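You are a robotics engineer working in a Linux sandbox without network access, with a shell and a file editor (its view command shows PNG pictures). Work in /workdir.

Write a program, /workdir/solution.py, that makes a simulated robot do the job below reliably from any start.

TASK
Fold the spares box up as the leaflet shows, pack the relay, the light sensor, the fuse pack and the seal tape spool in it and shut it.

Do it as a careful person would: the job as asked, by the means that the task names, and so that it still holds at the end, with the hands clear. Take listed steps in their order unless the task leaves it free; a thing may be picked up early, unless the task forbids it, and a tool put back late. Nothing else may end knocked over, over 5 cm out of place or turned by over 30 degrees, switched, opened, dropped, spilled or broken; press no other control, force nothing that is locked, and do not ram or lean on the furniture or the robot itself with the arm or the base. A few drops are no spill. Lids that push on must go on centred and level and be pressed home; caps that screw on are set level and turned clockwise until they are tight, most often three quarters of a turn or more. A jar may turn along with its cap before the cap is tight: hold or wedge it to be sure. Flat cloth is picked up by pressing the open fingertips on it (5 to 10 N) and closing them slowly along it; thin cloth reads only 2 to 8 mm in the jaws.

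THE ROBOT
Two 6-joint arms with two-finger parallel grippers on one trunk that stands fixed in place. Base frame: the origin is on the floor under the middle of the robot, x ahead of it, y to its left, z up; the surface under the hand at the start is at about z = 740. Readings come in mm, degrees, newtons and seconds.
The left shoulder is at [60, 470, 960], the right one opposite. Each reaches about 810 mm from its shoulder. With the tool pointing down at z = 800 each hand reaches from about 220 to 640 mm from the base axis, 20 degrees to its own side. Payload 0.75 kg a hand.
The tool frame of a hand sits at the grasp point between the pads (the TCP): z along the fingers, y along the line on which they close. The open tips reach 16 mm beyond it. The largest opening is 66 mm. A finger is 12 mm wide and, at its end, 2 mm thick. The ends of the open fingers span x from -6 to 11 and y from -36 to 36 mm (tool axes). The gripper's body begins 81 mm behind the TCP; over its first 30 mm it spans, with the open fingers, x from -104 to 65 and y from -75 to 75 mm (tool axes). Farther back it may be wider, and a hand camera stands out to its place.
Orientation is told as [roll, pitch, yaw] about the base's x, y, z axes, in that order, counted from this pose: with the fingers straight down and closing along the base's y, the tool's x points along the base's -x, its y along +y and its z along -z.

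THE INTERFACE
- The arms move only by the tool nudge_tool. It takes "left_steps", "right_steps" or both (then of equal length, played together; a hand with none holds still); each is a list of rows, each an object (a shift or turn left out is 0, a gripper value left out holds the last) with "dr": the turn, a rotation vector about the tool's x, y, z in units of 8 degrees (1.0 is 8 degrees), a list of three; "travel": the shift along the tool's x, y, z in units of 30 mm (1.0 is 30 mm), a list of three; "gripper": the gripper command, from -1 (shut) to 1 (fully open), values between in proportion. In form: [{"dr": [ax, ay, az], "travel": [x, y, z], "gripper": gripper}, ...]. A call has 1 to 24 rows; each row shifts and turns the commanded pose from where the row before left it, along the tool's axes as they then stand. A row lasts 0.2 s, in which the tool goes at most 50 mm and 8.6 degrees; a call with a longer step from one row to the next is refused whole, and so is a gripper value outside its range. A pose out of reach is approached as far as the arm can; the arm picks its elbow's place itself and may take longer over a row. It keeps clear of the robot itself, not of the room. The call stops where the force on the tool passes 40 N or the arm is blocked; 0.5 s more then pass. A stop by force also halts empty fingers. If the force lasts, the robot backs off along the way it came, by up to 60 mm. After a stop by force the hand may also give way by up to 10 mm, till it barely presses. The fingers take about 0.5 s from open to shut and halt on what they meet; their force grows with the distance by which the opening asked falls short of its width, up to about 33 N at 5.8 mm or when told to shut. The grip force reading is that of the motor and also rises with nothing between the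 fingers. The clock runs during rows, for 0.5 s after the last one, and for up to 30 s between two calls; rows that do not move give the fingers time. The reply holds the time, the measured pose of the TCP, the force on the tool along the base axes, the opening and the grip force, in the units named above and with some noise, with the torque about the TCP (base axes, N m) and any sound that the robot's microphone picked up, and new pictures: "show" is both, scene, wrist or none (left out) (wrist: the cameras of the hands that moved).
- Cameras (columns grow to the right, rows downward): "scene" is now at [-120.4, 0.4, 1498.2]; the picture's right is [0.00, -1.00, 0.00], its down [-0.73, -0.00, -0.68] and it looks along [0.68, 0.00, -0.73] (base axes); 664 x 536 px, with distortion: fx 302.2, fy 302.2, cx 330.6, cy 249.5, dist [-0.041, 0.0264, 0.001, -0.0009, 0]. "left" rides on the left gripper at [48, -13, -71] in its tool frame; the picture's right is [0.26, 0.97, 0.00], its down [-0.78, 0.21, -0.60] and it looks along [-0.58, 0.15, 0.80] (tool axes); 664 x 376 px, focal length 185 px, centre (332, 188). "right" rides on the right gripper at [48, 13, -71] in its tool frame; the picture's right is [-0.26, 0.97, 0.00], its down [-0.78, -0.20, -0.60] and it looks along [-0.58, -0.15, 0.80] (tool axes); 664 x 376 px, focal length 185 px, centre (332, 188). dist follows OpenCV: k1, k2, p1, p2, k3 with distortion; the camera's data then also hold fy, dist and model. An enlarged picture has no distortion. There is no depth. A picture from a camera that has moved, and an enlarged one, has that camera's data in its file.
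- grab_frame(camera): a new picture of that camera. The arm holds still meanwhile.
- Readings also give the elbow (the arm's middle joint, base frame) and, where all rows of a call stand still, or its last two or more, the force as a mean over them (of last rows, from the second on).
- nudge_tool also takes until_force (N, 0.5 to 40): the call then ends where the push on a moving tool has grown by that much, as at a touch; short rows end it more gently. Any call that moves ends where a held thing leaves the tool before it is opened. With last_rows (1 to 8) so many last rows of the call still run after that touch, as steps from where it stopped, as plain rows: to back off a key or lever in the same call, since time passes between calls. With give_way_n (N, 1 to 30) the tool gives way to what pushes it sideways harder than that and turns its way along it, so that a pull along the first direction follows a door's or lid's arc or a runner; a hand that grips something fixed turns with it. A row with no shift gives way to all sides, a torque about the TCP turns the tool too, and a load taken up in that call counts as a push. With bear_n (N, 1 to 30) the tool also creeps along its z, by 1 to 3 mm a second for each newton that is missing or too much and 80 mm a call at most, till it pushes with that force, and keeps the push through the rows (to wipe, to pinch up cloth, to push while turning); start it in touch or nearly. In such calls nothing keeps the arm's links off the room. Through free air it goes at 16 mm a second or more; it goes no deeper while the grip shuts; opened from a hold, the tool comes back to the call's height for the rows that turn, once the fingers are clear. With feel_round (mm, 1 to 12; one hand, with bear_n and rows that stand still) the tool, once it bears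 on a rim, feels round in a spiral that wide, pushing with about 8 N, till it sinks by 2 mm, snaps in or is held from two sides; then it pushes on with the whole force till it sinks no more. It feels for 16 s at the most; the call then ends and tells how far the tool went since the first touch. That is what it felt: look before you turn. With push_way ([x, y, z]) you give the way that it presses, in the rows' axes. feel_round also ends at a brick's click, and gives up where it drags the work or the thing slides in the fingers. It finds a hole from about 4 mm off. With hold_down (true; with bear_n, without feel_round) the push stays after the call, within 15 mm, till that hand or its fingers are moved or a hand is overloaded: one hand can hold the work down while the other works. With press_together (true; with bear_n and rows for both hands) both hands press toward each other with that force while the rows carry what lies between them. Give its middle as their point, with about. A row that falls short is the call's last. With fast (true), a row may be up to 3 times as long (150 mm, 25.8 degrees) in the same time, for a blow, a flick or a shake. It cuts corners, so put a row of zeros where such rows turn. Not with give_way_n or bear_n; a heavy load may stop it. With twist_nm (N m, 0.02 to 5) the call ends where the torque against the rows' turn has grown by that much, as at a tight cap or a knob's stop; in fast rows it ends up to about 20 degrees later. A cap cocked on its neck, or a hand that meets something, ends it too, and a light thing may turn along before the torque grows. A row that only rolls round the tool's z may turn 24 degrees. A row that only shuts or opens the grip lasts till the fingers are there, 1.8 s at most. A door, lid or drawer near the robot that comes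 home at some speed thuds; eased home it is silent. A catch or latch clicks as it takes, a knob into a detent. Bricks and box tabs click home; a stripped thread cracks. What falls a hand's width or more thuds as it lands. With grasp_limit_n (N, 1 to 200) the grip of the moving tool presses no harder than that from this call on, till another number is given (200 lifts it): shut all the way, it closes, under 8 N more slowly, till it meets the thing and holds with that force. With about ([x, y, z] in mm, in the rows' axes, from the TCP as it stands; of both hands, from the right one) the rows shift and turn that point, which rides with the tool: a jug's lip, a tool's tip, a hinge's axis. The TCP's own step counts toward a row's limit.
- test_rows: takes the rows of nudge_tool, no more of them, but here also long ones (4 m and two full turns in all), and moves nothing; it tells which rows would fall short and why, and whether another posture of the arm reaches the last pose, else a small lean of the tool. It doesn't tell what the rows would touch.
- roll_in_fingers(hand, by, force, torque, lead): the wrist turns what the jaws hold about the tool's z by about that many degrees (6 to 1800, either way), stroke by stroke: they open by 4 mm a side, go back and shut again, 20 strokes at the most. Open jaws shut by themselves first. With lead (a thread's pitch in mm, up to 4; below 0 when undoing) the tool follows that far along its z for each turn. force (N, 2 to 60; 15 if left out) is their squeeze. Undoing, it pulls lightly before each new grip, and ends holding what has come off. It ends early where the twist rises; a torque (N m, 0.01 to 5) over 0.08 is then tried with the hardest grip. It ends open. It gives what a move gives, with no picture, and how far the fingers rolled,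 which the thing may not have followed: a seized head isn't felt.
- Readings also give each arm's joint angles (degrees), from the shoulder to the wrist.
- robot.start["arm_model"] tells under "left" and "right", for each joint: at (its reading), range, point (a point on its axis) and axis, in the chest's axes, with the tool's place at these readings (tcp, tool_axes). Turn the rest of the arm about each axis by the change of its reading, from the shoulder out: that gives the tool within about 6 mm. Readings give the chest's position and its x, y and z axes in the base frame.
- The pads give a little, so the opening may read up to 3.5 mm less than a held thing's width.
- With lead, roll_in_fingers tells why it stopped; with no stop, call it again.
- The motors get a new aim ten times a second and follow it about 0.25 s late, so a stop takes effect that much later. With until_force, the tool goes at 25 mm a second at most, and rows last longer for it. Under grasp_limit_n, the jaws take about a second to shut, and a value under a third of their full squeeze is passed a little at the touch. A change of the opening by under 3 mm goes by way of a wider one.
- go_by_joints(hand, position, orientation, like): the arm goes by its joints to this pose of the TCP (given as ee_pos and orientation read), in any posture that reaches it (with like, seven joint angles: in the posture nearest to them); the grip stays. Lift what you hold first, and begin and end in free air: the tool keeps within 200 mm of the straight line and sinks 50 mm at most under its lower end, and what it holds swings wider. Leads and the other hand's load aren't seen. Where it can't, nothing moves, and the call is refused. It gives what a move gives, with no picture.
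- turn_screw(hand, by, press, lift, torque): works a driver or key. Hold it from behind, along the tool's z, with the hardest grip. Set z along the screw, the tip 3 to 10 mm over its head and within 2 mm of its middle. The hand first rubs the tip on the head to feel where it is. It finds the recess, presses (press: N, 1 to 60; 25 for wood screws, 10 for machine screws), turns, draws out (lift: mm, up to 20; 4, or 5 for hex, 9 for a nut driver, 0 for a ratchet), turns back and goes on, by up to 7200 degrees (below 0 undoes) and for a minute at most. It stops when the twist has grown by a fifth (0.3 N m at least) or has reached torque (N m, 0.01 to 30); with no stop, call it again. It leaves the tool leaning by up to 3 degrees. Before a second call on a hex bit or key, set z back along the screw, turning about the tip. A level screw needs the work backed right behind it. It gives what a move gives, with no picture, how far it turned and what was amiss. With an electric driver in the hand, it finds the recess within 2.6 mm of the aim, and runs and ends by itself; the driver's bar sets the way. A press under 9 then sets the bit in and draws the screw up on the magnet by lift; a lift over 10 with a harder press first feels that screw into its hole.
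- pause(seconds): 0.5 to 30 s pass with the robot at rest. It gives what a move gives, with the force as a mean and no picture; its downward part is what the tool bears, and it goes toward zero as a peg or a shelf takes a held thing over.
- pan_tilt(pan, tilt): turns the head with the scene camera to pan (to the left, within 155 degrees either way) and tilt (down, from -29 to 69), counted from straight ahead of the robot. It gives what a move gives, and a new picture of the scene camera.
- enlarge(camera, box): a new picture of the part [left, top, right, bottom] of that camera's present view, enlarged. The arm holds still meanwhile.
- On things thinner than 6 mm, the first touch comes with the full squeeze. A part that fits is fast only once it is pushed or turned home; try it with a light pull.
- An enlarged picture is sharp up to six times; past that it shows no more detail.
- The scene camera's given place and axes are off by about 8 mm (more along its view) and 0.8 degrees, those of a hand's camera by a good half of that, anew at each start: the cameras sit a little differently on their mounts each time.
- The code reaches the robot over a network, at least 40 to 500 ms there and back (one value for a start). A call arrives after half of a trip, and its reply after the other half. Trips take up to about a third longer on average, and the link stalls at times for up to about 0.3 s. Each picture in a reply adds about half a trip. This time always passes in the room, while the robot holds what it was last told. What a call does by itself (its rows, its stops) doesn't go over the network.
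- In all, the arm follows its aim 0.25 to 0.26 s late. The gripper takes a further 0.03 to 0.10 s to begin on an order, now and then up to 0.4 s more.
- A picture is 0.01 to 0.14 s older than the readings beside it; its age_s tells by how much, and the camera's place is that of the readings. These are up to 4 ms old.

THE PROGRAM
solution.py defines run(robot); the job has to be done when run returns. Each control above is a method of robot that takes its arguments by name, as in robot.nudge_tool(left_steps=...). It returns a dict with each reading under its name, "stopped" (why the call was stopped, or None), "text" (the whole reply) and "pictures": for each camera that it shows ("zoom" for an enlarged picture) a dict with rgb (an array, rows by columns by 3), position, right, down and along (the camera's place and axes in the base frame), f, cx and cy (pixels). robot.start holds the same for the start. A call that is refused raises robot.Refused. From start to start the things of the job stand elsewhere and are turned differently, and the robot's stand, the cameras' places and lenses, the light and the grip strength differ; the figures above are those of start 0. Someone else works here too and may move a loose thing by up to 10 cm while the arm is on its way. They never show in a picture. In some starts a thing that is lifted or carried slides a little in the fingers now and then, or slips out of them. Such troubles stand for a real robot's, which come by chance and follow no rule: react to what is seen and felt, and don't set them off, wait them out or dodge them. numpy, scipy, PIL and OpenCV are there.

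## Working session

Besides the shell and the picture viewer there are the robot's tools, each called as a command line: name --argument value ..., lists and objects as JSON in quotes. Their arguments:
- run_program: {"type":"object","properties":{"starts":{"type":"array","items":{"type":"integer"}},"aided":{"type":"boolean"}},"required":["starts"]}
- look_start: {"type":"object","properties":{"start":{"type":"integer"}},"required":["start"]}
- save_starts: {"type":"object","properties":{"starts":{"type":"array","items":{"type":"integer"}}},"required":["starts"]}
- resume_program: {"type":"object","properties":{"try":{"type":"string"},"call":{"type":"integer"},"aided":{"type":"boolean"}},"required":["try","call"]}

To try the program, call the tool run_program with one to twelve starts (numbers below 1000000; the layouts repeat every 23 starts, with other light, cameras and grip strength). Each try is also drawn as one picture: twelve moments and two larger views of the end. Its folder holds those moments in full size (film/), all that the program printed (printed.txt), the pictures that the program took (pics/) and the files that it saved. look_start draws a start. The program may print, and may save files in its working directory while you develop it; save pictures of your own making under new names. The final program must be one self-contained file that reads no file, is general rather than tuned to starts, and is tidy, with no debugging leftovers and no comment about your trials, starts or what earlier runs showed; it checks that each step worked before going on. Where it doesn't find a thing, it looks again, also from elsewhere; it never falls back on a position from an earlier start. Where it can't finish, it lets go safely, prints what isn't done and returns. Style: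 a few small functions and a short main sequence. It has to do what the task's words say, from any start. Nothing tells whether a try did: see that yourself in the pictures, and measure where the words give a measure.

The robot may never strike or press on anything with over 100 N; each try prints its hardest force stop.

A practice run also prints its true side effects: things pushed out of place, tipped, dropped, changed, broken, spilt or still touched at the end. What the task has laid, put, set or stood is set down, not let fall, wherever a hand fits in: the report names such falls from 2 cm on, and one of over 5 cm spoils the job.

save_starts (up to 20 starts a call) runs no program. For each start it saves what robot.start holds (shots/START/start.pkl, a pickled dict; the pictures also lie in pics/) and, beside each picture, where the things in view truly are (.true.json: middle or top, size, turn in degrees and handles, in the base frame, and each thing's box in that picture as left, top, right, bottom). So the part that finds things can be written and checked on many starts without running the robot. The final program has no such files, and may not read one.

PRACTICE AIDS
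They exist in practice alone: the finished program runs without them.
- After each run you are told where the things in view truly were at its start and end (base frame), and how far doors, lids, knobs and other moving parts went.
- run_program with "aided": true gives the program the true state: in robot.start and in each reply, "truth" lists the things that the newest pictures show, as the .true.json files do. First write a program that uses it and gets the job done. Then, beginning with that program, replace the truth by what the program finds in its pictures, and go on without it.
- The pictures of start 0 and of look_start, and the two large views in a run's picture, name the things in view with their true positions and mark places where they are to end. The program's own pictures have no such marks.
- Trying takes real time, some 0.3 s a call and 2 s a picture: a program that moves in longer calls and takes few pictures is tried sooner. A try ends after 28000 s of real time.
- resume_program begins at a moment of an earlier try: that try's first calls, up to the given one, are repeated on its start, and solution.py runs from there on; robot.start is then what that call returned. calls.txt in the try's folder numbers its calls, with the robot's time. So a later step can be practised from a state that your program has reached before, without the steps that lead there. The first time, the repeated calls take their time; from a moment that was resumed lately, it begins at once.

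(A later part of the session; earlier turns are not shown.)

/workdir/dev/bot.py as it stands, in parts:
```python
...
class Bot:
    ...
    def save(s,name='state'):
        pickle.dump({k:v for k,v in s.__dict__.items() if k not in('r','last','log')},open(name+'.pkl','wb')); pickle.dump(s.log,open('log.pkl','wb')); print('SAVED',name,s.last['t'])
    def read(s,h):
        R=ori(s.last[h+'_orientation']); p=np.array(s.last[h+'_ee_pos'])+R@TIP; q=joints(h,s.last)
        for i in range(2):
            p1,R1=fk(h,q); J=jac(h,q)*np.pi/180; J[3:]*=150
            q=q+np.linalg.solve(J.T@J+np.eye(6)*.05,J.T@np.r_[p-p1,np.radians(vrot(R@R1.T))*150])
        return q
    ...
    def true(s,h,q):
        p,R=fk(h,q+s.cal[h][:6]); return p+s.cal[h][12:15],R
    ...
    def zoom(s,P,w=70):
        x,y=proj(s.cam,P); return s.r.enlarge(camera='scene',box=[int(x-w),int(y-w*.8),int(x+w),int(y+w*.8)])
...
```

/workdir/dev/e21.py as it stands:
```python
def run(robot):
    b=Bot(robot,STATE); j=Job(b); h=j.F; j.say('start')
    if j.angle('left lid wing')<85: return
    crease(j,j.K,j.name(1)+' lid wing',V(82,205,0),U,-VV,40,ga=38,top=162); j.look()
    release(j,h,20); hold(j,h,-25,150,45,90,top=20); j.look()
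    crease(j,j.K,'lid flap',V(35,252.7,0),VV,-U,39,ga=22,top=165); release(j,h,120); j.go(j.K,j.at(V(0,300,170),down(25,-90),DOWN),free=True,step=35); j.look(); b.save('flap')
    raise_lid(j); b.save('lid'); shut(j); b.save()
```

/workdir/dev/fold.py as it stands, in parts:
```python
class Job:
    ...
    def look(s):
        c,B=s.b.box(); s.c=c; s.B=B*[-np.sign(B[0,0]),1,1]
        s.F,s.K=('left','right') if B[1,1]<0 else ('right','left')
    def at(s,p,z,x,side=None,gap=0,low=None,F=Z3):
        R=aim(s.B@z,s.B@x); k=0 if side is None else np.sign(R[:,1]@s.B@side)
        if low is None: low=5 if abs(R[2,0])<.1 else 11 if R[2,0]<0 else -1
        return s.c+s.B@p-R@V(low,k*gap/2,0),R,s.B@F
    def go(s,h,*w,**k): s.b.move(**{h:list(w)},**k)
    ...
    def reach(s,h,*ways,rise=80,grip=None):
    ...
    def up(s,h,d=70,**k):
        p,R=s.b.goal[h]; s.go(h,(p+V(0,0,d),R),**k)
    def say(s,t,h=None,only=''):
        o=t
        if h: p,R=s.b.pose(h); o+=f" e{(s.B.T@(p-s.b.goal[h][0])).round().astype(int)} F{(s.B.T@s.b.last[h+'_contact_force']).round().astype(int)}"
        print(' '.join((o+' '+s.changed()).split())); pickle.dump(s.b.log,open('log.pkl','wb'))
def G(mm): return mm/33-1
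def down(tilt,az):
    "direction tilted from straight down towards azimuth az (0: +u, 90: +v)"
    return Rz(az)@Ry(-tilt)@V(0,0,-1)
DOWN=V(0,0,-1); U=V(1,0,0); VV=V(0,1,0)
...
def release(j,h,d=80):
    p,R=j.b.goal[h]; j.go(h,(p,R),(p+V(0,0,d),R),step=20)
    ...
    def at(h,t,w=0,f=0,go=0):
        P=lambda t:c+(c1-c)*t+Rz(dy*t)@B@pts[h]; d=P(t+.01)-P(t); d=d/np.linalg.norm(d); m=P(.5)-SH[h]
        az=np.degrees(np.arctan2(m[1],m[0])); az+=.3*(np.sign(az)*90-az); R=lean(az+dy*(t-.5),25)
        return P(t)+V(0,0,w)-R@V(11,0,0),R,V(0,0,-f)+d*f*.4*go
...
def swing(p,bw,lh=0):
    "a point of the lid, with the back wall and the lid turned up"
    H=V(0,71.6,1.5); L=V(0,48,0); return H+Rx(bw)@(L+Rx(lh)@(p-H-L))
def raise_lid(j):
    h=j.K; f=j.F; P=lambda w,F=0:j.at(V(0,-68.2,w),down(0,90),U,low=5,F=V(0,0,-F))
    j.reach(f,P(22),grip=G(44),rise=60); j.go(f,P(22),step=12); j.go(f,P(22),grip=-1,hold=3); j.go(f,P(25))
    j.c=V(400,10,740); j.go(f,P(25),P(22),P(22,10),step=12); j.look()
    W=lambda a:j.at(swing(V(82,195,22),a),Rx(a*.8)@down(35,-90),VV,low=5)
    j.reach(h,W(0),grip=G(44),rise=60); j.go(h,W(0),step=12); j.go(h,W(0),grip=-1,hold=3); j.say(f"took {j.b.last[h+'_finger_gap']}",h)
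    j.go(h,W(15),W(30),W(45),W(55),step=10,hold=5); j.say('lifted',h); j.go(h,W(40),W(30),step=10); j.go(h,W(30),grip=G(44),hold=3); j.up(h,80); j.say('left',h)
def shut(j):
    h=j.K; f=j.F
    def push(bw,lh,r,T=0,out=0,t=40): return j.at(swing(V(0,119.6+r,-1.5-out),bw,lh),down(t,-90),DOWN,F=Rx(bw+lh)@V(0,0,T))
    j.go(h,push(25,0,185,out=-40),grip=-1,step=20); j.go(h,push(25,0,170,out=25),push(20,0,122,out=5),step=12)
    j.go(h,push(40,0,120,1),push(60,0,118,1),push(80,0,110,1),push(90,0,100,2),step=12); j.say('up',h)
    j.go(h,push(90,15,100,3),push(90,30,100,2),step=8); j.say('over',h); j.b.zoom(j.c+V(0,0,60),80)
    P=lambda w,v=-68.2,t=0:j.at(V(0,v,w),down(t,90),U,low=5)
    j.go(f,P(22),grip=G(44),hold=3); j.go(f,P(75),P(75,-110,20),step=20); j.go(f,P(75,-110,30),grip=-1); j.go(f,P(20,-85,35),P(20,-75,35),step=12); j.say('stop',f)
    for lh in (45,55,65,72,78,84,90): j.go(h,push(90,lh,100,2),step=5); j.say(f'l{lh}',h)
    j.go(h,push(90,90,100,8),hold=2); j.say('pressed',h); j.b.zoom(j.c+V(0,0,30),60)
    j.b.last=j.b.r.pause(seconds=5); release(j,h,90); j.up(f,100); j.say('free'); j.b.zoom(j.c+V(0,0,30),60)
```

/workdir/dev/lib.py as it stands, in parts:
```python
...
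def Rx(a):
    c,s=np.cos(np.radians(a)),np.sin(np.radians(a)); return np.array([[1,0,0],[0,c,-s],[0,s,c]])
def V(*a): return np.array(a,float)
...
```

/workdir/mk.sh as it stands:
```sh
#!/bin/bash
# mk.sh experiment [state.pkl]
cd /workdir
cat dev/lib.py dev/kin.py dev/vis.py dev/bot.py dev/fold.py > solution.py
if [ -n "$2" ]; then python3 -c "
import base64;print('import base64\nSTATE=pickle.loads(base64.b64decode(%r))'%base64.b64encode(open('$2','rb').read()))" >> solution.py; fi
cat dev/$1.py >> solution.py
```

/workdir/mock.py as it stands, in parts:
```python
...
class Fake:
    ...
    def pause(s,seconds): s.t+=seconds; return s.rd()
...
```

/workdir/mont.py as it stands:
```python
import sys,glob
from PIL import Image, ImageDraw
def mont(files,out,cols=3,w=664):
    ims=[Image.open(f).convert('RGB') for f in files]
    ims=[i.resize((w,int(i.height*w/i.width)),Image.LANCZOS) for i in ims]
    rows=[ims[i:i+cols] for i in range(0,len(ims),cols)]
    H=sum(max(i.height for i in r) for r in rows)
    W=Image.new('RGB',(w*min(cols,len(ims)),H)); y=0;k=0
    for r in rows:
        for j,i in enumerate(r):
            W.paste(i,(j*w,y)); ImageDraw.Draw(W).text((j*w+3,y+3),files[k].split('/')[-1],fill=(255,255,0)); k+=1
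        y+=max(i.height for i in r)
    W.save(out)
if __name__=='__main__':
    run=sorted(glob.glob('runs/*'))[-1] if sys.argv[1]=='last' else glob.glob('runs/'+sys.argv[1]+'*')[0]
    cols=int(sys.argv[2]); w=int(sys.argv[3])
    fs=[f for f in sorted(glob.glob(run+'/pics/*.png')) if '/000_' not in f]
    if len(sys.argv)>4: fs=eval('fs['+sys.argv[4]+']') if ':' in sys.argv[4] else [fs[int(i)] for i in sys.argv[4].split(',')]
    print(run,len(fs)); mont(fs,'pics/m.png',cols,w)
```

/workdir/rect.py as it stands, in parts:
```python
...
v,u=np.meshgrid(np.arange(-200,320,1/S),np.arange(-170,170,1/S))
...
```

resume_program --try "046_start19" --call 272 --aided true

```text
start 19: the program ran to its end; ended at 638 s after 91 calls; force stops 0; side effects: none; picture: runs/048_start19/film.png
truly, at the start (base frame, mm): spares box middle [421.0, 35.0, 741.0], turned 173.0 degrees; relay middle [395.0, 363.0, 750.0], turned -28.0 degrees; spares box inside top [421.0, 33.0, 743.0], turned 173.0 degrees; light sensor middle [548.0, 375.0, 749.0], turned -155.0 degrees; fuse pack middle [286.0, -350.0, 749.0], turned 38.0 degrees; seal tape spool middle [447.0, -420.0, 748.0], turned -107.0 degrees; spares box right front ear middle [323.0, 144.0, 741.0], turned to -0.0 degrees (shut 90.0, open 0.0); spares box wall top middle [436.0, 157.0, 741.0], turned to -0.0 degrees (shut 90.0, open 0.0); spares box inner wall middle [439.0, 184.0, 741.0], turned to 0.0 degrees (shut 90.0, open 0.0); spares box front wall middle [433.0, 130.0, 741.0], turned to -0.0 degrees (shut 90.0, open 0.0); spares box right side middle [311.0, 48.0, 741.0], turned to 0.0 degrees (shut 90.0, open 0.0); spares box left front ear middle [543.0, 118.0, 741.0], turned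 to -0.0 degrees (shut 90.0, open 0.0); spares box left side middle [531.0, 22.0, 741.0], turned to 0.0 degrees (shut 90.0, open 0.0); spares box right back ear middle [300.0, -47.0, 741.0], turned to 0.0 degrees (shut 90.0, open 0.0); spares box back wall middle [410.0, -60.0, 741.0], turned to -0.0 degrees (shut 90.0, open 0.0); spares box right lid wing middle [299.0, -141.0, 741.0], turned to 0.0 degrees (shut 90.0, open 0.0)
truly, at the end (base frame, mm): spares box middle [402.0, 12.0, 741.0], turned -179.0 degrees; relay middle [395.0, 363.0, 750.0], turned -28.0 degrees; spares box inside top [402.0, 10.0, 743.0], turned -179.0 degrees; light sensor middle [548.0, 375.0, 749.0], turned -155.0 degrees; fuse pack middle [286.0, -350.0, 749.0], turned 38.0 degrees; seal tape spool middle [447.0, -420.0, 748.0], turned -107.0 degrees; spares box wall top middle [401.0, 80.0, 790.0], turned to 90.4 degrees (shut 90.0, open 0.0); spares box front wall middle [401.0, 84.0, 766.0], turned to 89.4 degrees (shut 90.0, open 0.0); spares box inner wall middle [401.0, 76.0, 766.0], turned to 88.7 degrees (shut 90.0, open 0.0); spares box right front ear middle [343.0, 79.0, 765.0], turned to 89.6 degrees (shut 90.0, open 0.0); spares box left side middle [488.0, 13.0, 766.0], turned to 89.6 degrees (shut 90.0, open 0.0); spares box right side middle [315.0, 10.0, 766.0], turned to 90.3 degrees (shut 90.0, open 0.0); spares box right back ear middle [343.0, -53.0, 765.0], turned to 100.3 degrees (shut 90.0, open 0.0); spares box left back ear middle [462.0, -52.0, 766.0], turned to 98.3 degrees (shut 90.0, open 0.0); spares box back wall middle [403.0, -83.0, 749.0], turned to 17.5 degrees (shut 90.0, open 0.0); spares box lid middle [404.0, -169.0, 776.0], turned to -0.0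 degrees (shut 90.0, open 0.0)
truly, parts that move: spares box right front ear turns from 90 (shut) to 0 (open) degrees: -0 at the start, -0 to 89.6 on the way, 89.6 at the end; spares box wall top turns from 90 (shut) to 0 (open) degrees: -0 at the start, -0 to 92.1 on the way, 90.4 at the end; spares box inner wall turns from 90 (shut) to 0 (open) degrees: 0 at the start, 0 to 88.8 on the way, 88.7 at the end; spares box front wall turns from 90 (shut) to 0 (open) degrees: -0 at the start, -0 to 90.2 on the way, 89.4 at the end; spares box right side turns from 90 (shut) to 0 (open) degrees: 0 at the start, 0 to 90.4 on the way, 90.3 at the end; spares box left front ear turns from 90 (shut) to 0 (open) degrees: -0 at the start, -0 to -0 on the way, -0 at the end; spares box left side turns from 90 (shut) to 0 (open) degrees: 0 at the start, 0 to 89.7 on the way, 89.6 at the end; spares box right back ear turns from 90 (shut) to 0 (open) degrees: 0 at the start, 0 to 100.5 on the way, 100.3 at the end
start box [416, 151] -180 iw:87 lbe:98 llw:100 ls:90 rbe:100 rlw:1 rs:90
lift e[-6 1 0] F[15 3 -1] box [416, 151] -179 rlw:19
off e[-1 0 0] F[-2 -1 -2] box [417, 152] -179 rlw:4
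second e[-3 1 0] F[ 7 0 -3] box [416, 151] -179 rlw:29
flat e[-2 2 -4] F[2 1 3] box [416, 152] -179 rlw:169
done e[ 0 -1 0] F[ 0 0 -2] rlw:101
lift e[ 0 0 -2] F[ 0 15 -2] box [417, 152] -179 lf:16
off e[-1 -2 0] F[ 0 -1 -1]
lift e[ 0 0 -1] F[ 1 16 -2] lf:16
off e[-1 0 0] F[-1 -1 -1] lf:2
second e[-1 4 -2] F[ 1 9 -3] box [418, 152] -179 lf:22
flat e[ 2 0 -4] F[1 2 5] lf:172
done e[-1 1 0] F[ 0 -1 -1] lf:103
SAVED flap 571.6
took 2.0 e[ 0 2 -2] F[2 2 2] box [400, 14] -179 fw:90 iw:89 rlw:90 wt:92
lifted e[ 0 7 -2] F[4 7 2] box [401, 14] -179 bw:48 l:7 rlw:91
left e[0 1 0] F[0 0 0] bw:14 lbe:98 rlw:90
SAVED lid 598.1
up e[ 4 -4 2] F[2 2 0] bw:18
over e[ 3 -2 -1] F[2 2 0]
stop e[-1 1 0] F[ 2 -2 1] box [401, 13] -179 bw:17 fw:89 wt:90
l45 e[ 2 -1 -2] F[2 2 0]
l55 e[ 2 -1 -4] F[3 1 1]
l65 e[ 1 0 -4] F[2 3 0] box [401, 12] -179
l72 e[ 1 1 -5] F[2 2 1] box [402, 12] -179 llw:100
l78 e[ 0 1 -5] F[2 2 1]
l84 e[ 0 2 -5] F[2 2 0]
l90 e[-1 2 -6] F[2 2 1]
pressed e[ 1 6 -19] F[1 0 0] rlw:90
free bw:18 llw:100
SAVED state 637.3
```

```bash
cd /workdir; python3 - <<'E'
s=open('dev/fold.py').read()
s=s.replace("j.go(h,push(25,0,185,out=-40),grip=-1,step=20); j.go(h,push(25,0,170,out=25),push(20,0,122,out=5),step=12)","j.go(h,push(25,0,185,out=-40),grip=-1,step=20); j.go(h,push(7,0,175),push(7,0,118),push(20,0,118),step=12)")
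s=s.replace("Rx(a*.8)@down(35,-90),VV,low=5)","Rx(a*.9)@down(35,-90),VV,low=5)")
s=s.replace("def say(s,t,h=None,only=''):\n","def say(s,t,h=None,only=''):\n        if getattr(s,'mute',0): return\n")
open('dev/fold.py','w').write(s)
s=open('dev/e21.py').read()
s=s.replace("j.say('start')","j.mute=1").replace("raise_lid(j); b.save('lid');","raise_lid(j); b.save('lid'); j.mute=0; j.say('raised');")
open('dev/e21.py','w').write(s)
E
./mk.sh e21 wings.pkl; python3 mock.py "[(417,151,180)]"
```

```text
ok (417, 151, 180) 192
```

resume_program --try "046_start19" --call 272 --aided true

```text
start 19: the program ran to its end; ended at 640 s after 91 calls; force stops 0; side effects: kit box lid is still touched; picture: runs/049_start19/film.png
truly, at the start (base frame, mm): spares box middle [421.0, 35.0, 741.0], turned 173.0 degrees; relay middle [395.0, 363.0, 750.0], turned -28.0 degrees; spares box inside top [421.0, 33.0, 743.0], turned 173.0 degrees; light sensor middle [548.0, 375.0, 749.0], turned -155.0 degrees; fuse pack middle [286.0, -350.0, 749.0], turned 38.0 degrees; seal tape spool middle [447.0, -420.0, 748.0], turned -107.0 degrees; spares box right front ear middle [323.0, 144.0, 741.0], turned to -0.0 degrees (shut 90.0, open 0.0); spares box wall top middle [436.0, 157.0, 741.0], turned to -0.0 degrees (shut 90.0, open 0.0); spares box inner wall middle [439.0, 184.0, 741.0], turned to 0.0 degrees (shut 90.0, open 0.0); spares box front wall middle [433.0, 130.0, 741.0], turned to -0.0 degrees (shut 90.0, open 0.0); spares box right side middle [311.0, 48.0, 741.0], turned to 0.0 degrees (shut 90.0, open 0.0); spares box left front ear middle [543.0, 118.0, 741.0], turned to -0.0 degrees (shut 90.0, open 0.0); spares box left side middle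 [531.0, 22.0, 741.0], turned to 0.0 degrees (shut 90.0, open 0.0); spares box right back ear middle [300.0, -47.0, 741.0], turned to 0.0 degrees (shut 90.0, open 0.0); spares box back wall middle [410.0, -60.0, 741.0], turned to -0.0 degrees (shut 90.0, open 0.0); spares box right lid wing middle [299.0, -141.0, 741.0], turned to 0.0 degrees (shut 90.0, open 0.0)
truly, at the end (base frame, mm): spares box middle [403.0, 202.0, 742.0], turned -180.0 degrees; relay middle [395.0, 363.0, 750.0], turned -28.0 degrees; spares box inside top [403.0, 200.0, 743.0], turned -180.0 degrees; light sensor middle [548.0, 375.0, 749.0], turned -155.0 degrees; fuse pack middle [286.0, -350.0, 749.0], turned 38.0 degrees; seal tape spool middle [447.0, -420.0, 748.0], turned -107.0 degrees; spares box lid flap middle [404.0, 63.0, 910.0], turned to 83.9 degrees (shut 90.0, open 0.0); spares box lid middle [404.0, 73.0, 840.0], turned to 15.6 degrees (shut 90.0, open 0.0); spares box left lid wing middle [482.0, 88.0, 849.0], turned to 99.9 degrees (shut 90.0, open 0.0); spares box right lid wing middle [322.0, 87.0, 850.0], turned to 89.9 degrees (shut 90.0, open 0.0); spares box back wall middle [403.0, 115.0, 760.0], turned to 50.6 degrees (shut 90.0, open 0.0); spares box left back ear middle [463.0, 138.0, 766.0], turned to 98.1 degrees (shut 90.0, open 0.0); spares box right back ear middle [343.0, 138.0, 765.0], turned to 99.6 degrees (shut 90.0, open 0.0); spares box left side middle [489.0, 202.0, 766.0], turned to 89.6 degrees (shut 90.0, open 0.0); spares box right side middle [316.0, 201.0, 766.0], turned to 90.3 degrees (shut 90.0, open 0.0); spares box wall top middle [402.0, 270.0, 790.0], turned to 90.1 degrees (shut 90.0, open 0.0)
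truly, parts that move: spares box right front ear turns from 90 (shut) to 0 (open) degrees: -0 at the start, -0 to -0 on the way, -0 at the end; spares box wall top turns from 90 (shut) to 0 (open) degrees: -0 at the start, -0 to 92.1 on the way, 90.1 at the end; spares box inner wall turns from 90 (shut) to 0 (open) degrees: 0 at the start, 0 to 89 on the way, 89 at the end; spares box front wall turns from 90 (shut) to 0 (open) degrees: -0 at the start, -0 to 90.4 on the way, 89.4 at the end; spares box right side turns from 90 (shut) to 0 (open) degrees: 0 at the start, 0 to 90.4 on the way, 90.3 at the end; spares box left front ear turns from 90 (shut) to 0 (open) degrees: -0 at the start, -0 to -0 on the way, -0 at the end; spares box left side turns from 90 (shut) to 0 (open) degrees: 0 at the start, 0 to 89.7 on the way, 89.6 at the end; spares box right back ear turns from 90 (shut) to 0 (open) degrees: 0 at the start, 0 to 100.5 on the way, 99.6 at the end
SAVED flap 571.9
SAVED lid 598.5
raised box [402, 14] -180 bw:15 fw:90 iw:89 lbe:98 lf:103 ls:90 rbe:100 rlw:90 rs:90 wt:92
up e[ 1 -2 2] F[1 3 0] t1 bw:86 l:10 llw:100
over e[ 2 -1 -1] F[3 4 2] bw:91 l:30
stop e[ 1 0 -1] F[ 1 -2 1] box [403, 151] 180 t2 bw:52 l:12 lbe:98 lf:84 rbe:100
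l45 e[ 2 -1 -2] F[2 4 1] box [402, 171] -179 bw:48 l:17
l55 e[ 0 0 -4] F[3 3 1] l:19
l65 e[ 0 2 -4] F[0 2 2] bw:49
l72 e[-1 2 -5] F[2 3 1] box [403, 170] -179
l78 e[-2 3 -5] F[2 4 1] bw:50 l:17
l84 e[-2 3 -5] F[2 3 0] l:16
l90 e[-3 2 -2] F[1 4 3] bw:49 l:15 lf:87
pressed e[ -3 5 -11] F[0 4 6] box [403, 177] -179 bw:39 l:25
free box [403, 202] -180 bw:50 l:16 lf:84 wt:90
SAVED state 639.2
```

```bash
cd /workdir; python3 - <<'E'
s=open('dev/fold.py').read()
a=s.index("def raise_lid(j):")
s=s[:a]+'''def rim(j,back=0,F=0):
    z=down(45,180); return j.at(V(35,-68.2,24)-z*back,z,DOWN,low=5,F=V(0,0,-F))
def raise_lid(j):
    h=j.K; f=j.F
    j.reach(f,rim(j,50),rim(j),grip=G(44),rise=40); j.go(f,rim(j,50),rim(j),step=12); j.go(f,rim(j),grip=-1,hold=3); j.c=j.c+V(0,0,3); j.go(f,rim(j))
    j.c=V(410,10,743); j.go(f,rim(j),step=12); j.c[2]=740; j.go(f,rim(j),rim(j,0,10)); j.look()
    W=lambda a:j.at(swing(V(82,195,22),a),Rx(a*.9)@down(35,-90),VV,low=5)
    j.reach(h,W(0),grip=G(44),rise=60); j.go(h,W(0),step=12); j.go(h,W(0),grip=-1,hold=3); j.say(f"took {j.b.last[h+'_finger_gap']}",h)
    j.go(h,W(15),W(30),W(45),W(55),step=10,hold=5); j.say('lifted',h); j.go(h,W(40),W(30),step=10); j.go(h,W(30),grip=G(44),hold=3); j.up(h,80); j.say('left',h)
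def shut(j):
    h=j.K; f=j.F
    def push(bw,lh,r,T=0,out=0,t=40): return j.at(swing(V(0,119.6+r,-1.5-out),bw,lh),down(t,-90),DOWN,F=Rx(bw+lh)@V(0,0,T))
    j.go(h,push(25,0,185,out=-40),grip=-1,step=20); j.go(h,push(7,0,175),push(7,0,118),push(20,0,118),step=12)
    j.go(h,push(40,0,120,1),push(60,0,118,1),push(80,0,110,1),push(90,0,100,2),step=12); j.say('up',h)
    j.go(h,push(90,15,100,3),push(90,30,100,2),push(90,45,100,2),push(90,55,100,2),step=8); j.say('over',h); j.b.zoom(j.c+V(0,0,60),70)
    P=lambda w,v=-68.2,t=0:j.at(V(0,v,w),down(t,90),U,low=5)
    j.go(f,rim(j),grip=G(22),hold=3); j.go(f,rim(j,60),step=10); j.go(f,P(75,-120,30),grip=-1,free=True); j.go(f,P(20,-90,35),P(20,-76,35),step=12); j.say('stop',f)
    for lh in (65,72,78,84,90): j.go(h,push(90,lh,100,2),step=5); j.say(f'l{lh}',h)
    j.go(h,push(90,90,100,8),hold=2); j.say('pressed',h); j.b.zoom(j.c+V(0,0,30),50)
    j.b.last=j.b.r.pause(seconds=5); j.go(f,P(30,-100,35),P(130,-130,35)); release(j,h,90); j.say('free'); j.b.zoom(j.c+V(0,0,30),50)
'''
open('dev/fold.py','w').write(s)
E
./mk.sh e21 wings.pkl; python3 mock.py "[(417,151,180)]"
```

```text
ok (417, 151, 180) 196
```

resume_program --try "046_start19" --call 272 --aided true

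```text
start 19: the program ran to its end; ended at 665 s after 102 calls; force stops 0; side effects: none; picture: runs/050_start19/film.png
truly, at the start (base frame, mm): spares box middle [421.0, 35.0, 741.0], turned 173.0 degrees; relay middle [395.0, 363.0, 750.0], turned -28.0 degrees; spares box inside top [421.0, 33.0, 743.0], turned 173.0 degrees; light sensor middle [548.0, 375.0, 749.0], turned -155.0 degrees; fuse pack middle [286.0, -350.0, 749.0], turned 38.0 degrees; seal tape spool middle [447.0, -420.0, 748.0], turned -107.0 degrees; spares box right front ear middle [323.0, 144.0, 741.0], turned to -0.0 degrees (shut 90.0, open 0.0); spares box wall top middle [436.0, 157.0, 741.0], turned to -0.0 degrees (shut 90.0, open 0.0); spares box inner wall middle [439.0, 184.0, 741.0], turned to 0.0 degrees (shut 90.0, open 0.0); spares box front wall middle [433.0, 130.0, 741.0], turned to -0.0 degrees (shut 90.0, open 0.0); spares box right side middle [311.0, 48.0, 741.0], turned to 0.0 degrees (shut 90.0, open 0.0); spares box left front ear middle [543.0, 118.0, 741.0], turned to -0.0 degrees (shut 90.0, open 0.0); spares box left side middle [531.0, 22.0, 741.0], turned to 0.0 degrees (shut 90.0, open 0.0); spares box right back ear middle [300.0, -47.0, 741.0], turned to 0.0 degrees (shut 90.0, open 0.0); spares box back wall middle [410.0, -60.0, 741.0], turned to -0.0 degrees (shut 90.0, open 0.0); spares box right lid wing middle [299.0, -141.0, 741.0], turned to 0.0 degrees (shut 90.0, open 0.0)
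truly, at the end (base frame, mm): spares box middle [415.0, 29.0, 741.0], turned -172.0 degrees; relay middle [395.0, 363.0, 750.0], turned -28.0 degrees; spares box inside top [416.0, 27.0, 743.0], turned -172.0 degrees; light sensor middle [548.0, 375.0, 749.0], turned -155.0 degrees; fuse pack middle [286.0, -350.0, 749.0], turned 38.0 degrees; seal tape spool middle [447.0, -420.0, 748.0], turned -107.0 degrees; spares box lid flap middle [412.0, 51.0, 866.0], turned to 101.7 degrees (shut 90.0, open 0.0); spares box lid middle [420.0, -7.0, 835.0], turned to 58.8 degrees (shut 90.0, open 0.0); spares box wall top middle [406.0, 97.0, 789.0], turned to 92.7 degrees (shut 90.0, open 0.0); spares box right lid wing middle [337.0, -3.0, 824.0], turned to 88.8 degrees (shut 90.0, open 0.0); spares box left lid wing middle [497.0, 19.0, 825.0], turned to 99.9 degrees (shut 90.0, open 0.0); spares box front wall middle [405.0, 100.0, 766.0], turned to 89.4 degrees (shut 90.0, open 0.0); spares box inner wall middle [406.0, 93.0, 766.0], turned to 86.5 degrees (shut 90.0, open 0.0); spares box right front ear middle [349.0, 89.0, 765.0], turned to 89.6 degrees (shut 90.0, open 0.0); spares box right side middle [330.0, 17.0, 766.0], turned to 90.7 degrees (shut 90.0, open 0.0); spares box back wall middle [426.0, -48.0, 765.0], turned to 76.3 degrees (shut 90.0, open 0.0)
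truly, parts that move: spares box right front ear turns from 90 (shut) to 0 (open) degrees: -0 at the start, -0 to 89.6 on the way, 89.6 at the end; spares box wall top turns from 90 (shut) to 0 (open) degrees: -0 at the start, -0 to 94.4 on the way, 92.7 at the end; spares box inner wall turns from 90 (shut) to 0 (open) degrees: 0 at the start, 0 to 88.9 on the way, 86.5 at the end; spares box front wall turns from 90 (shut) to 0 (open) degrees: -0 at the start, -0 to 90.2 on the way, 89.4 at the end; spares box right side turns from 90 (shut) to 0 (open) degrees: 0 at the start, 0 to 90.7 on the way, 90.7 at the end; spares box left front ear turns from 90 (shut) to 0 (open) degrees: -0 at the start, -0 to -0 on the way, -0 at the end; spares box left side turns from 90 (shut) to 0 (open) degrees: 0 at the start, 0 to 90.6 on the way, 90.6 at the end; spares box right back ear turns from 90 (shut) to 0 (open) degrees: 0 at the start, 0 to 100.5 on the way, 100.2 at the end
SAVED flap 592.6
SAVED lid 622.3
raised box [409, 12] 177 fw:90 iw:89 lbe:98 lf:102 ls:90 rbe:100 rlw:90 rs:90 wt:92
up e[ 3 -3 2] F[2 2 1] box [410, 12] 177 bw:87 l:9 llw:100
over e[-2 3 4] F[ 6 12 9] box [415, 16] -180 bw:89 l:51 rlw:89
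stop e[-2 -2 -1] F[ 2 -3 1] box [415, 12] -174 t3 bw:91 fw:89 l:54 lf:97 ls:90 rs:91 wt:90
l65 e[ 1 1 -3] F[2 4 2] t1 l:65
l72 e[ 0 1 -3] F[2 2 2] l:72
l78 e[-3 0 7] F[ 5 8 10] box [418, 15] -174
l84 e[-7 -2 17] F[ 5 12 17] box [423, 18] -173 lf:98
l90 e[-10 -4 28] F[ 7 15 23] box [425, 20] -173 fw:90 wt:92
pressed e[-10 -4 27] F[ 7 15 27] box [425, 20] -172 iw:86 wt:94
free box [415, 29] -172 bw:77 fw:89 l:59 lf:102 rfe:90 wt:93
SAVED state 664.6
```

```bash
cd /workdir; python3 mont.py last 3 560 -3,-2,-1
```

```text
runs/050_start19 3
```

View /workdir/pics/m.png

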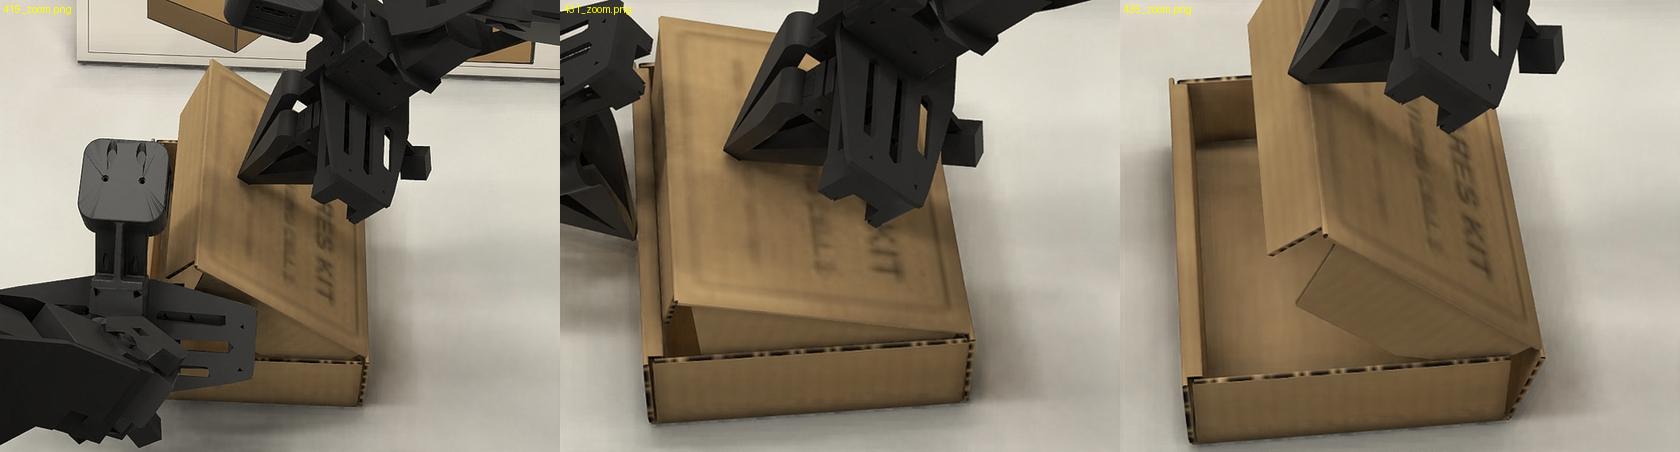

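```bash
cd /workdir; python3 - <<'E'
s=open('dev/fold.py').read()
s=s.replace("z=down(45,180); return j.at(V(35,-68.2,24)-z*back","z=down(50,180); return j.at(V(48,-68.2,31)-z*back")
a=s.index("    j.go(h,push(90,15,100,3)")
s=s[:a]+'''    j.go(h,push(90,15,100,3),push(90,30,100,2),push(90,45,100,2),step=8); j.say('over',h)
    P=lambda w,v,F=0:j.at(V(0,v,w),down(55,90),DOWN,low=-1,F=V(0,F,0))
    j.go(f,rim(j),grip=G(22),hold=3); j.go(f,rim(j,60),step=10); j.go(f,P(100,-130),grip=-1,free=True); j.go(f,P(68,-100),step=12); j.say('stop',f)
    j.go(h,push(90,55,100,2),push(90,66,100,2),step=5); j.say('l66',h); j.go(f,P(67,-70),P(67,-54,2),step=5); j.say('tuck',f); j.b.zoom(j.c+V(0,0,40),50)
    j.go(h,push(86,76,100,2),push(86,81,100,2),step=5); j.say('in',h); j.go(f,P(67,-95),step=10); j.go(f,P(40,-95),P(40,-74),step=10); j.say('back',f)
    for lh in (84,90): j.go(h,push(90,lh,100,3),step=5); j.say(f'l{lh}',h)
    j.go(h,push(90,90,100,8),hold=2); j.say('pressed',h); j.b.zoom(j.c+V(0,0,30),50)
    j.b.last=j.b.r.pause(seconds=5); j.go(f,P(45,-100),P(130,-130)); release(j,h,90); j.say('free'); j.b.last=j.b.r.pause(seconds=10); j.say('later'); j.b.zoom(j.c+V(0,0,30),50)
'''
open('dev/fold.py','w').write(s)
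E
sed -i 's/ga=22,top=165/ga=22,top=135,wait=2/' dev/e21.py; ./mk.sh e21 wings.pkl; python3 mock.py "[(417,151,180)]"
```

```text
ok (417, 151, 180) 206
```

resume_program --try "046_start19" --call 272 --aided true

```text
start 19: the program ran to its end; ended at 647 s after 87 calls; force stops 0; side effects: none; picture: runs/051_start19/film.png
truly, at the start (base frame, mm): spares box middle [421.0, 35.0, 741.0], turned 173.0 degrees; relay middle [395.0, 363.0, 750.0], turned -28.0 degrees; spares box inside top [421.0, 33.0, 743.0], turned 173.0 degrees; light sensor middle [548.0, 375.0, 749.0], turned -155.0 degrees; fuse pack middle [286.0, -350.0, 749.0], turned 38.0 degrees; seal tape spool middle [447.0, -420.0, 748.0], turned -107.0 degrees; spares box right front ear middle [323.0, 144.0, 741.0], turned to -0.0 degrees (shut 90.0, open 0.0); spares box wall top middle [436.0, 157.0, 741.0], turned to -0.0 degrees (shut 90.0, open 0.0); spares box inner wall middle [439.0, 184.0, 741.0], turned to 0.0 degrees (shut 90.0, open 0.0); spares box front wall middle [433.0, 130.0, 741.0], turned to -0.0 degrees (shut 90.0, open 0.0); spares box right side middle [311.0, 48.0, 741.0], turned to 0.0 degrees (shut 90.0, open 0.0); spares box left front ear middle [543.0, 118.0, 741.0], turned to -0.0 degrees (shut 90.0, open 0.0); spares box left side middle [531.0, 22.0, 741.0], turned to 0.0 degrees (shut 90.0, open 0.0); spares box right back ear middle [300.0, -47.0, 741.0], turned to 0.0 degrees (shut 90.0, open 0.0); spares box back wall middle [410.0, -60.0, 741.0], turned to -0.0 degrees (shut 90.0, open 0.0); spares box right lid wing middle [299.0, -141.0, 741.0], turned to 0.0 degrees (shut 90.0, open 0.0)
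truly, at the end (base frame, mm): spares box middle [414.0, 9.0, 741.0], turned -174.0 degrees; relay middle [395.0, 363.0, 750.0], turned -28.0 degrees; spares box inside top [414.0, 7.0, 743.0], turned -174.0 degrees; light sensor middle [548.0, 375.0, 749.0], turned -155.0 degrees; fuse pack middle [286.0, -350.0, 749.0], turned 38.0 degrees; seal tape spool middle [447.0, -420.0, 748.0], turned -107.0 degrees; spares box wall top middle [407.0, 77.0, 790.0], turned to 90.3 degrees (shut 90.0, open 0.0); spares box lid middle [414.0, 2.0, 790.0], turned to 91.2 degrees (shut 90.0, open 0.0); spares box front wall middle [406.0, 80.0, 766.0], turned to 89.4 degrees (shut 90.0, open 0.0); spares box lid flap middle [407.0, 69.0, 772.0], turned to 88.5 degrees (shut 90.0, open 0.0); spares box inner wall middle [407.0, 73.0, 766.0], turned to 88.9 degrees (shut 90.0, open 0.0); spares box right front ear middle [350.0, 71.0, 766.0], turned to 89.6 degrees (shut 90.0, open 0.0); spares box left lid wing middle [492.0, 13.0, 773.0], turned to 99.9 degrees (shut 90.0, open 0.0); spares box right lid wing middle [333.0, -3.0, 772.0], turned to 90.9 degrees (shut 90.0, open 0.0); spares box left side middle [500.0, 18.0, 766.0], turned to 89.9 degrees (shut 90.0, open 0.0); spares box right side middle [328.0, 0.0, 766.0], turned to 90.0 degrees (shut 90.0, open 0.0)
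truly, parts that move: spares box right front ear turns from 90 (shut) to 0 (open) degrees: -0 at the start, -0 to 89.6 on the way, 89.6 at the end; spares box wall top turns from 90 (shut) to 0 (open) degrees: -0 at the start, -0 to 92.1 on the way, 90.3 at the end; spares box inner wall turns from 90 (shut) to 0 (open) degrees: 0 at the start, 0 to 88.9 on the way, 88.9 at the end; spares box front wall turns from 90 (shut) to 0 (open) degrees: -0 at the start, -0 to 89.9 on the way, 89.4 at the end; spares box right side turns from 90 (shut) to 0 (open) degrees: 0 at the start, 0 to 91.6 on the way, 90 at the end; spares box left front ear turns from 90 (shut) to 0 (open) degrees: -0 at the start, -0 to -0 on the way, -0 at the end; spares box left side turns from 90 (shut) to 0 (open) degrees: 0 at the start, 0 to 89.9 on the way, 89.9 at the end; spares box right back ear turns from 90 (shut) to 0 (open) degrees: 0 at the start, 0 to 100.5 on the way, 100 at the end
SAVED flap 555.6
SAVED lid 585.4
raised box [409, 11] -179 bw:16 fw:90 iw:89 lf:79 ls:90 rbe:100 rlw:90 rs:89 wt:92
up e[ 1 -2 2] F[2 2 0] bw:86 l:10 llw:100
over e[ 1 -1 -3] F[2 3 2] bw:91 l:45
stop e[ 1 1 -1] F[ 1 -1 2] box [410, 16] -173 fw:89 l:44 lbe:98 rlw:91 wt:90
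l66 e[ 1 -1 -2] F[2 3 2] box [411, 17] -173 l:65 ls:90 rs:89
tuck e[-4 -4 -6] F[-1 -4 -3] box [411, 19] -173 l:63 lf:114
in e[-1 0 0] F[2 4 3] box [413, 15] -173 l:74 lf:137 rfe:90
back e[-2 -2 -2] F[ 2 -2 1] box [413, 10] -174 l:76 lf:98 ls:90
l84 e[-1 3 -6] F[1 3 2] box [413, 8] -174 l:86 lf:94
l90 e[-2 2 -5] F[2 3 3] l:92 lf:89 rs:90
pressed e[-2 2 -6] F[3 4 9] lf:88
free box [414, 9] -174 l:91
later
SAVED state 647.1
```

```bash
cd /workdir; python3 mont.py last 3 560 -3,-2,-1
```

```text
runs/051_start19 3
```

View /workdir/pics/m.png

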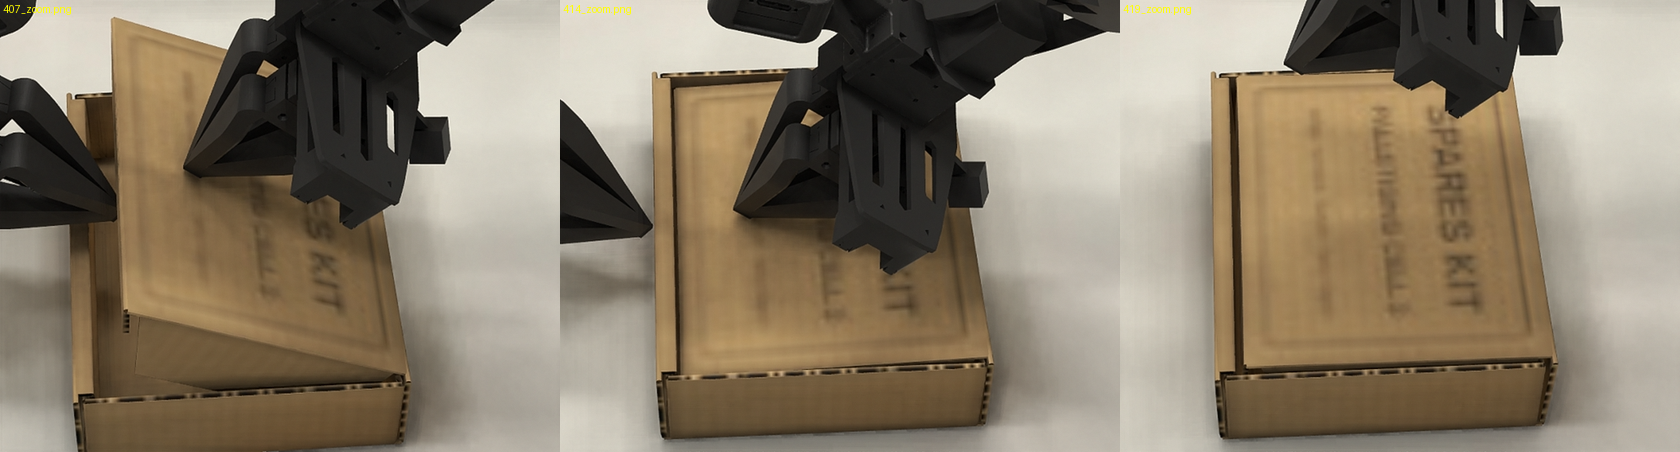

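```bash
cd /workdir; cat rect.py; python3 - <<'E'
import pickle,json,glob
s=pickle.load(open('shots/1/start.pkl','rb')); print(s.keys()); print({k:(v if k!='rgb' else v.shape) for k,v in s['pictures']['scene'].items()}); print(s['text'][:200]); print(glob.glob('shots/1/pics/*'))
t=json.load(open(glob.glob('shots/1/pics/*scene.true.json')[0])); print(str(t)[:1500])
E
```

```text
import json,numpy as np,cv2
im=cv2.imread('runs/002_start0/pics/007_zoom.png'); c=json.load(open('runs/002_start0/pics/007_zoom.json'))
print(c)
a=np.radians(164.2); R=np.array([[np.cos(a),-np.sin(a),0],[np.sin(a),np.cos(a),0],[0,0,1]])
S=3
v,u=np.meshgrid(np.arange(-200,320,1/S),np.arange(-170,170,1/S))
P=np.stack([u,v,np.zeros_like(u)],-1)@R.T+[466,-14,743]-np.array(c['position'])
z=P@c['along']; X=P@c['right']/z*c['f']+c['cx']; Y=P@c['down']/z*c['f']+c['cy']
o=cv2.remap(im,X.astype('f4'),Y.astype('f4'),cv2.INTER_CUBIC)
for k in range(-200,320,20):
    cv2.line(o,((k+200)*S,0),((k+200)*S,15),(0,0,255)); cv2.putText(o,str(k),((k+200)*S,25),0,0.4,(0,0,255))
for k in range(-160,170,20):
    cv2.line(o,(0,(k+170)*S),(15,(k+170)*S),(0,0,255)); cv2.putText(o,str(k),(15,(k+170)*S),0,0.4,(0,0,255))
cv2.imwrite('pics/rect.png',o)
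dict_keys(['stopped', 'text', 't', 'left_ee_pos', 'left_orientation', 'left_contact_force', 'left_wrist_torque', 'left_finger_gap', 'left_finger_force', 'left_joint angles', 'left_elbow', 'right_ee_pos', 'right_orientation', 'right_contact_force', 'right_wrist_torque', 'right_finger_gap', 'right_finger_force', 'right_joint angles', 'right_elbow', 'chest position', 'chest axes', 'head pan, tilt', 'pictures', 'arm_model'])
{'position': array([-120.8,    6.7, 1498.1]), 'right': array([ 0.0778, -0.997 ,  0.    ]), 'down': array([-0.733 , -0.0572, -0.6778]), 'along': array([ 0.6758,  0.0528, -0.7352]), 'f': 366.1, 'cx': 330.6, 'cy': 249.5, 'fy': 366.1, 'dist': array([-0.041 ,  0.0264,  0.001 , -0.0009,  0.    ]), 'model': 'radial', 'age_s': 0.121, 'rgb': (536, 664, 3)}
t: 0.0
left_ee_pos: [335.4, 113.0, 1019.3]
left_orientation: [1.0, 0.8, -0.2]
left_contact_force: [0.0, 0.6, -0.7]
left_wrist_torque: [0.01, -0.01, -0.01]
left_finger_gap: 66.1
left_finger_force: 0.0

['shots/1/pics/000_scene.png', 'shots/1/pics/000_left.json', 'shots/1/pics/000_left.png', 'shots/1/pics/000_scene.json', 'shots/1/pics/000_scene.true.json', 'shots/1/pics/000_right.true.json', 'shots/1/pics/000_right.png', 'shots/1/pics/000_left.true.json', 'shots/1/pics/000_right.json']
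{'time_s': 0.0, 'things': [{'name': 'spares box', 'centre': [460.0, -54.0, 741.0], 'size': [173.0, 143.0, 3.0], 'yaw': -157.0, 'tilt': 0, 'foot_top_z': [740.0, 743.0], 'box': [335, 253, 413, 319]}, {'name': 'relay', 'centre': [669.0, 371.0, 750.0], 'size': [43.0, 27.0, 21.0], 'yaw': 37.0, 'tilt': 0, 'foot_top_z': [740.0, 761.0], 'box': [223, 211, 237, 227]}, {'name': 'spares box inside', 'top': [460.0, -55.0, 743.0], 'size': [146.0, 106.0], 'yaw': -157.0}, {'name': 'light sensor', 'centre': [434.0, 329.0, 749.0], 'size': [55.0, 30.0, 18.0], 'yaw': -173.0, 'tilt': 0, 'foot_top_z': [740.0, 758.0], 'box': [215, 271, 230, 291]}, {'name': 'fuse pack', 'centre': [682.0, -374.0, 749.0], 'size': [50.0, 32.0, 19.0], 'yaw': 170.0, 'tilt': 0, 'foot_top_z': [740.0, 759.0], 'box': [476, 219, 480, 233]}, {'name': 'seal tape spool', 'centre': [372.0, -359.0, 748.0], 'size': [50.0, 50.0, 17.0], 'yaw': -41.0, 'tilt': 0, 'foot_top_z': [740.0, 757.0], 'box': [491, 308, 515, 330]}, {'name': 'spares box right back ear', 'centre': [395.0, -184.0, 741.0], 'handles': [[407.0, -202.0, 741.0]], 'moves': 'turns', 'axis': [-0.92, -0.39, 0.0], 'pivot': [384.0, -160.0, 741.0], 'now': 0.0, 'shut_open': [90.0, 0.0], 'box': [413, 298, 439, 318]}, {'name': 'spares box right side', 'centre': [358.0, -97.0, 741.0], 'moves': 'turns', 'axis': [-0.39, 0.92, 0.0], 'pivot': [380.0, -87.0, 741.0], 'now': 0.0, 'shut_open': [90.0, 0.0], 'box': [360, 303, 422, 336]}, {'name': 'spares box right lid wing', 'centre': [441.
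```

save_starts --starts '[23,24,25,26,27,28,29,30,31,32,33,34,35,36,37,38,39,40,41,42]'

```text
shots/23: start.pkl, pics/000_scene.true.json, pics/000_right.true.json, pics/000_left.true.json
shots/24: start.pkl, pics/000_scene.true.json, pics/000_right.true.json, pics/000_left.true.json
shots/25: start.pkl, pics/000_scene.true.json, pics/000_right.true.json, pics/000_left.true.json
shots/26: start.pkl, pics/000_scene.true.json, pics/000_right.true.json, pics/000_left.true.json
shots/27: start.pkl, pics/000_scene.true.json, pics/000_right.true.json, pics/000_left.true.json
shots/28: start.pkl, pics/000_scene.true.json, pics/000_right.true.json, pics/000_left.true.json
shots/29: start.pkl, pics/000_scene.true.json, pics/000_right.true.json, pics/000_left.true.json
shots/30: start.pkl, pics/000_scene.true.json, pics/000_right.true.json, pics/000_left.true.json
shots/31: start.pkl, pics/000_scene.true.json, pics/000_right.true.json, pics/000_left.true.json
shots/32: start.pkl, pics/000_scene.true.json, pics/000_right.true.json, pics/000_left.true.json
shots/33: start.pkl, pics/000_scene.true.json, pics/000_right.true.json, pics/000_left.true.json
shots/34: start.pkl, pics/000_scene.true.json, pics/000_right.true.json, pics/000_left.true.json
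shots/35: start.pkl, pics/000_scene.true.json, pics/000_right.true.json, pics/000_left.true.json
shots/36: start.pkl, pics/000_scene.true.json, pics/000_right.true.json, pics/000_left.true.json
shots/37: start.pkl, pics/000_scene.true.json, pics/000_right.true.json, pics/000_left.true.json
shots/38: start.pkl, pics/000_scene.true.json, pics/000_right.true.json, pics/000_left.true.json
shots/39: start.pkl, pics/000_scene.true.json, pics/000_right.true.json, pics/000_left.true.json
shots/40: start.pkl, pics/000_scene.true.json, pics/000_right.true.json, pics/000_left.true.json
shots/41: start.pkl, pics/000_scene.true.json, pics/000_right.true.json, pics/000_left.true.json
shots/42: start.pkl, pics/000_scene.true.json, pics/000_right.true.json, pics/000_left.true.json
```

```bash
cd /workdir; cat > top.py <<'E'
import pickle,json,numpy as np,cv2,sys
def rect(c,z=740,S=.3):
    x,y=np.meshgrid(np.arange(850,150,-1/S),np.arange(650,-650,-1/S),indexing='ij')
    P=np.stack([x,y,np.full_like(x,z)],-1)-c['position']; d=P@c['along']; a=P@c['right']/d; b=P@c['down']/d
    k=c.get('dist',np.zeros(5)); r=a*a+b*b; g=1+k[0]*r+k[1]*r*r
    return cv2.remap(c['rgb'],(a*g*c['f']+c['cx']).astype('f4'),(b*g*c['f']+c['cy']).astype('f4'),cv2.INTER_CUBIC)
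ims=[]
for n in range(20):
    s=pickle.load(open(f'shots/{n}/start.pkl','rb')); o=rect(s['pictures']['scene']).copy()
    for x in (250,300,600,650,700): cv2.line(o,(0,int((850-x)*.3)),(12,int((850-x)*.3)),(255,0,0))
    cv2.putText(o,str(n),(15,15),0,.5,(255,255,0)); ims.append(o)
cv2.imwrite('pics/m.png',np.vstack([np.hstack(ims[i:i+4]) for i in range(0,20,4)])[...,::-1])
E
python3 top.py
```

```text
(no output)
```

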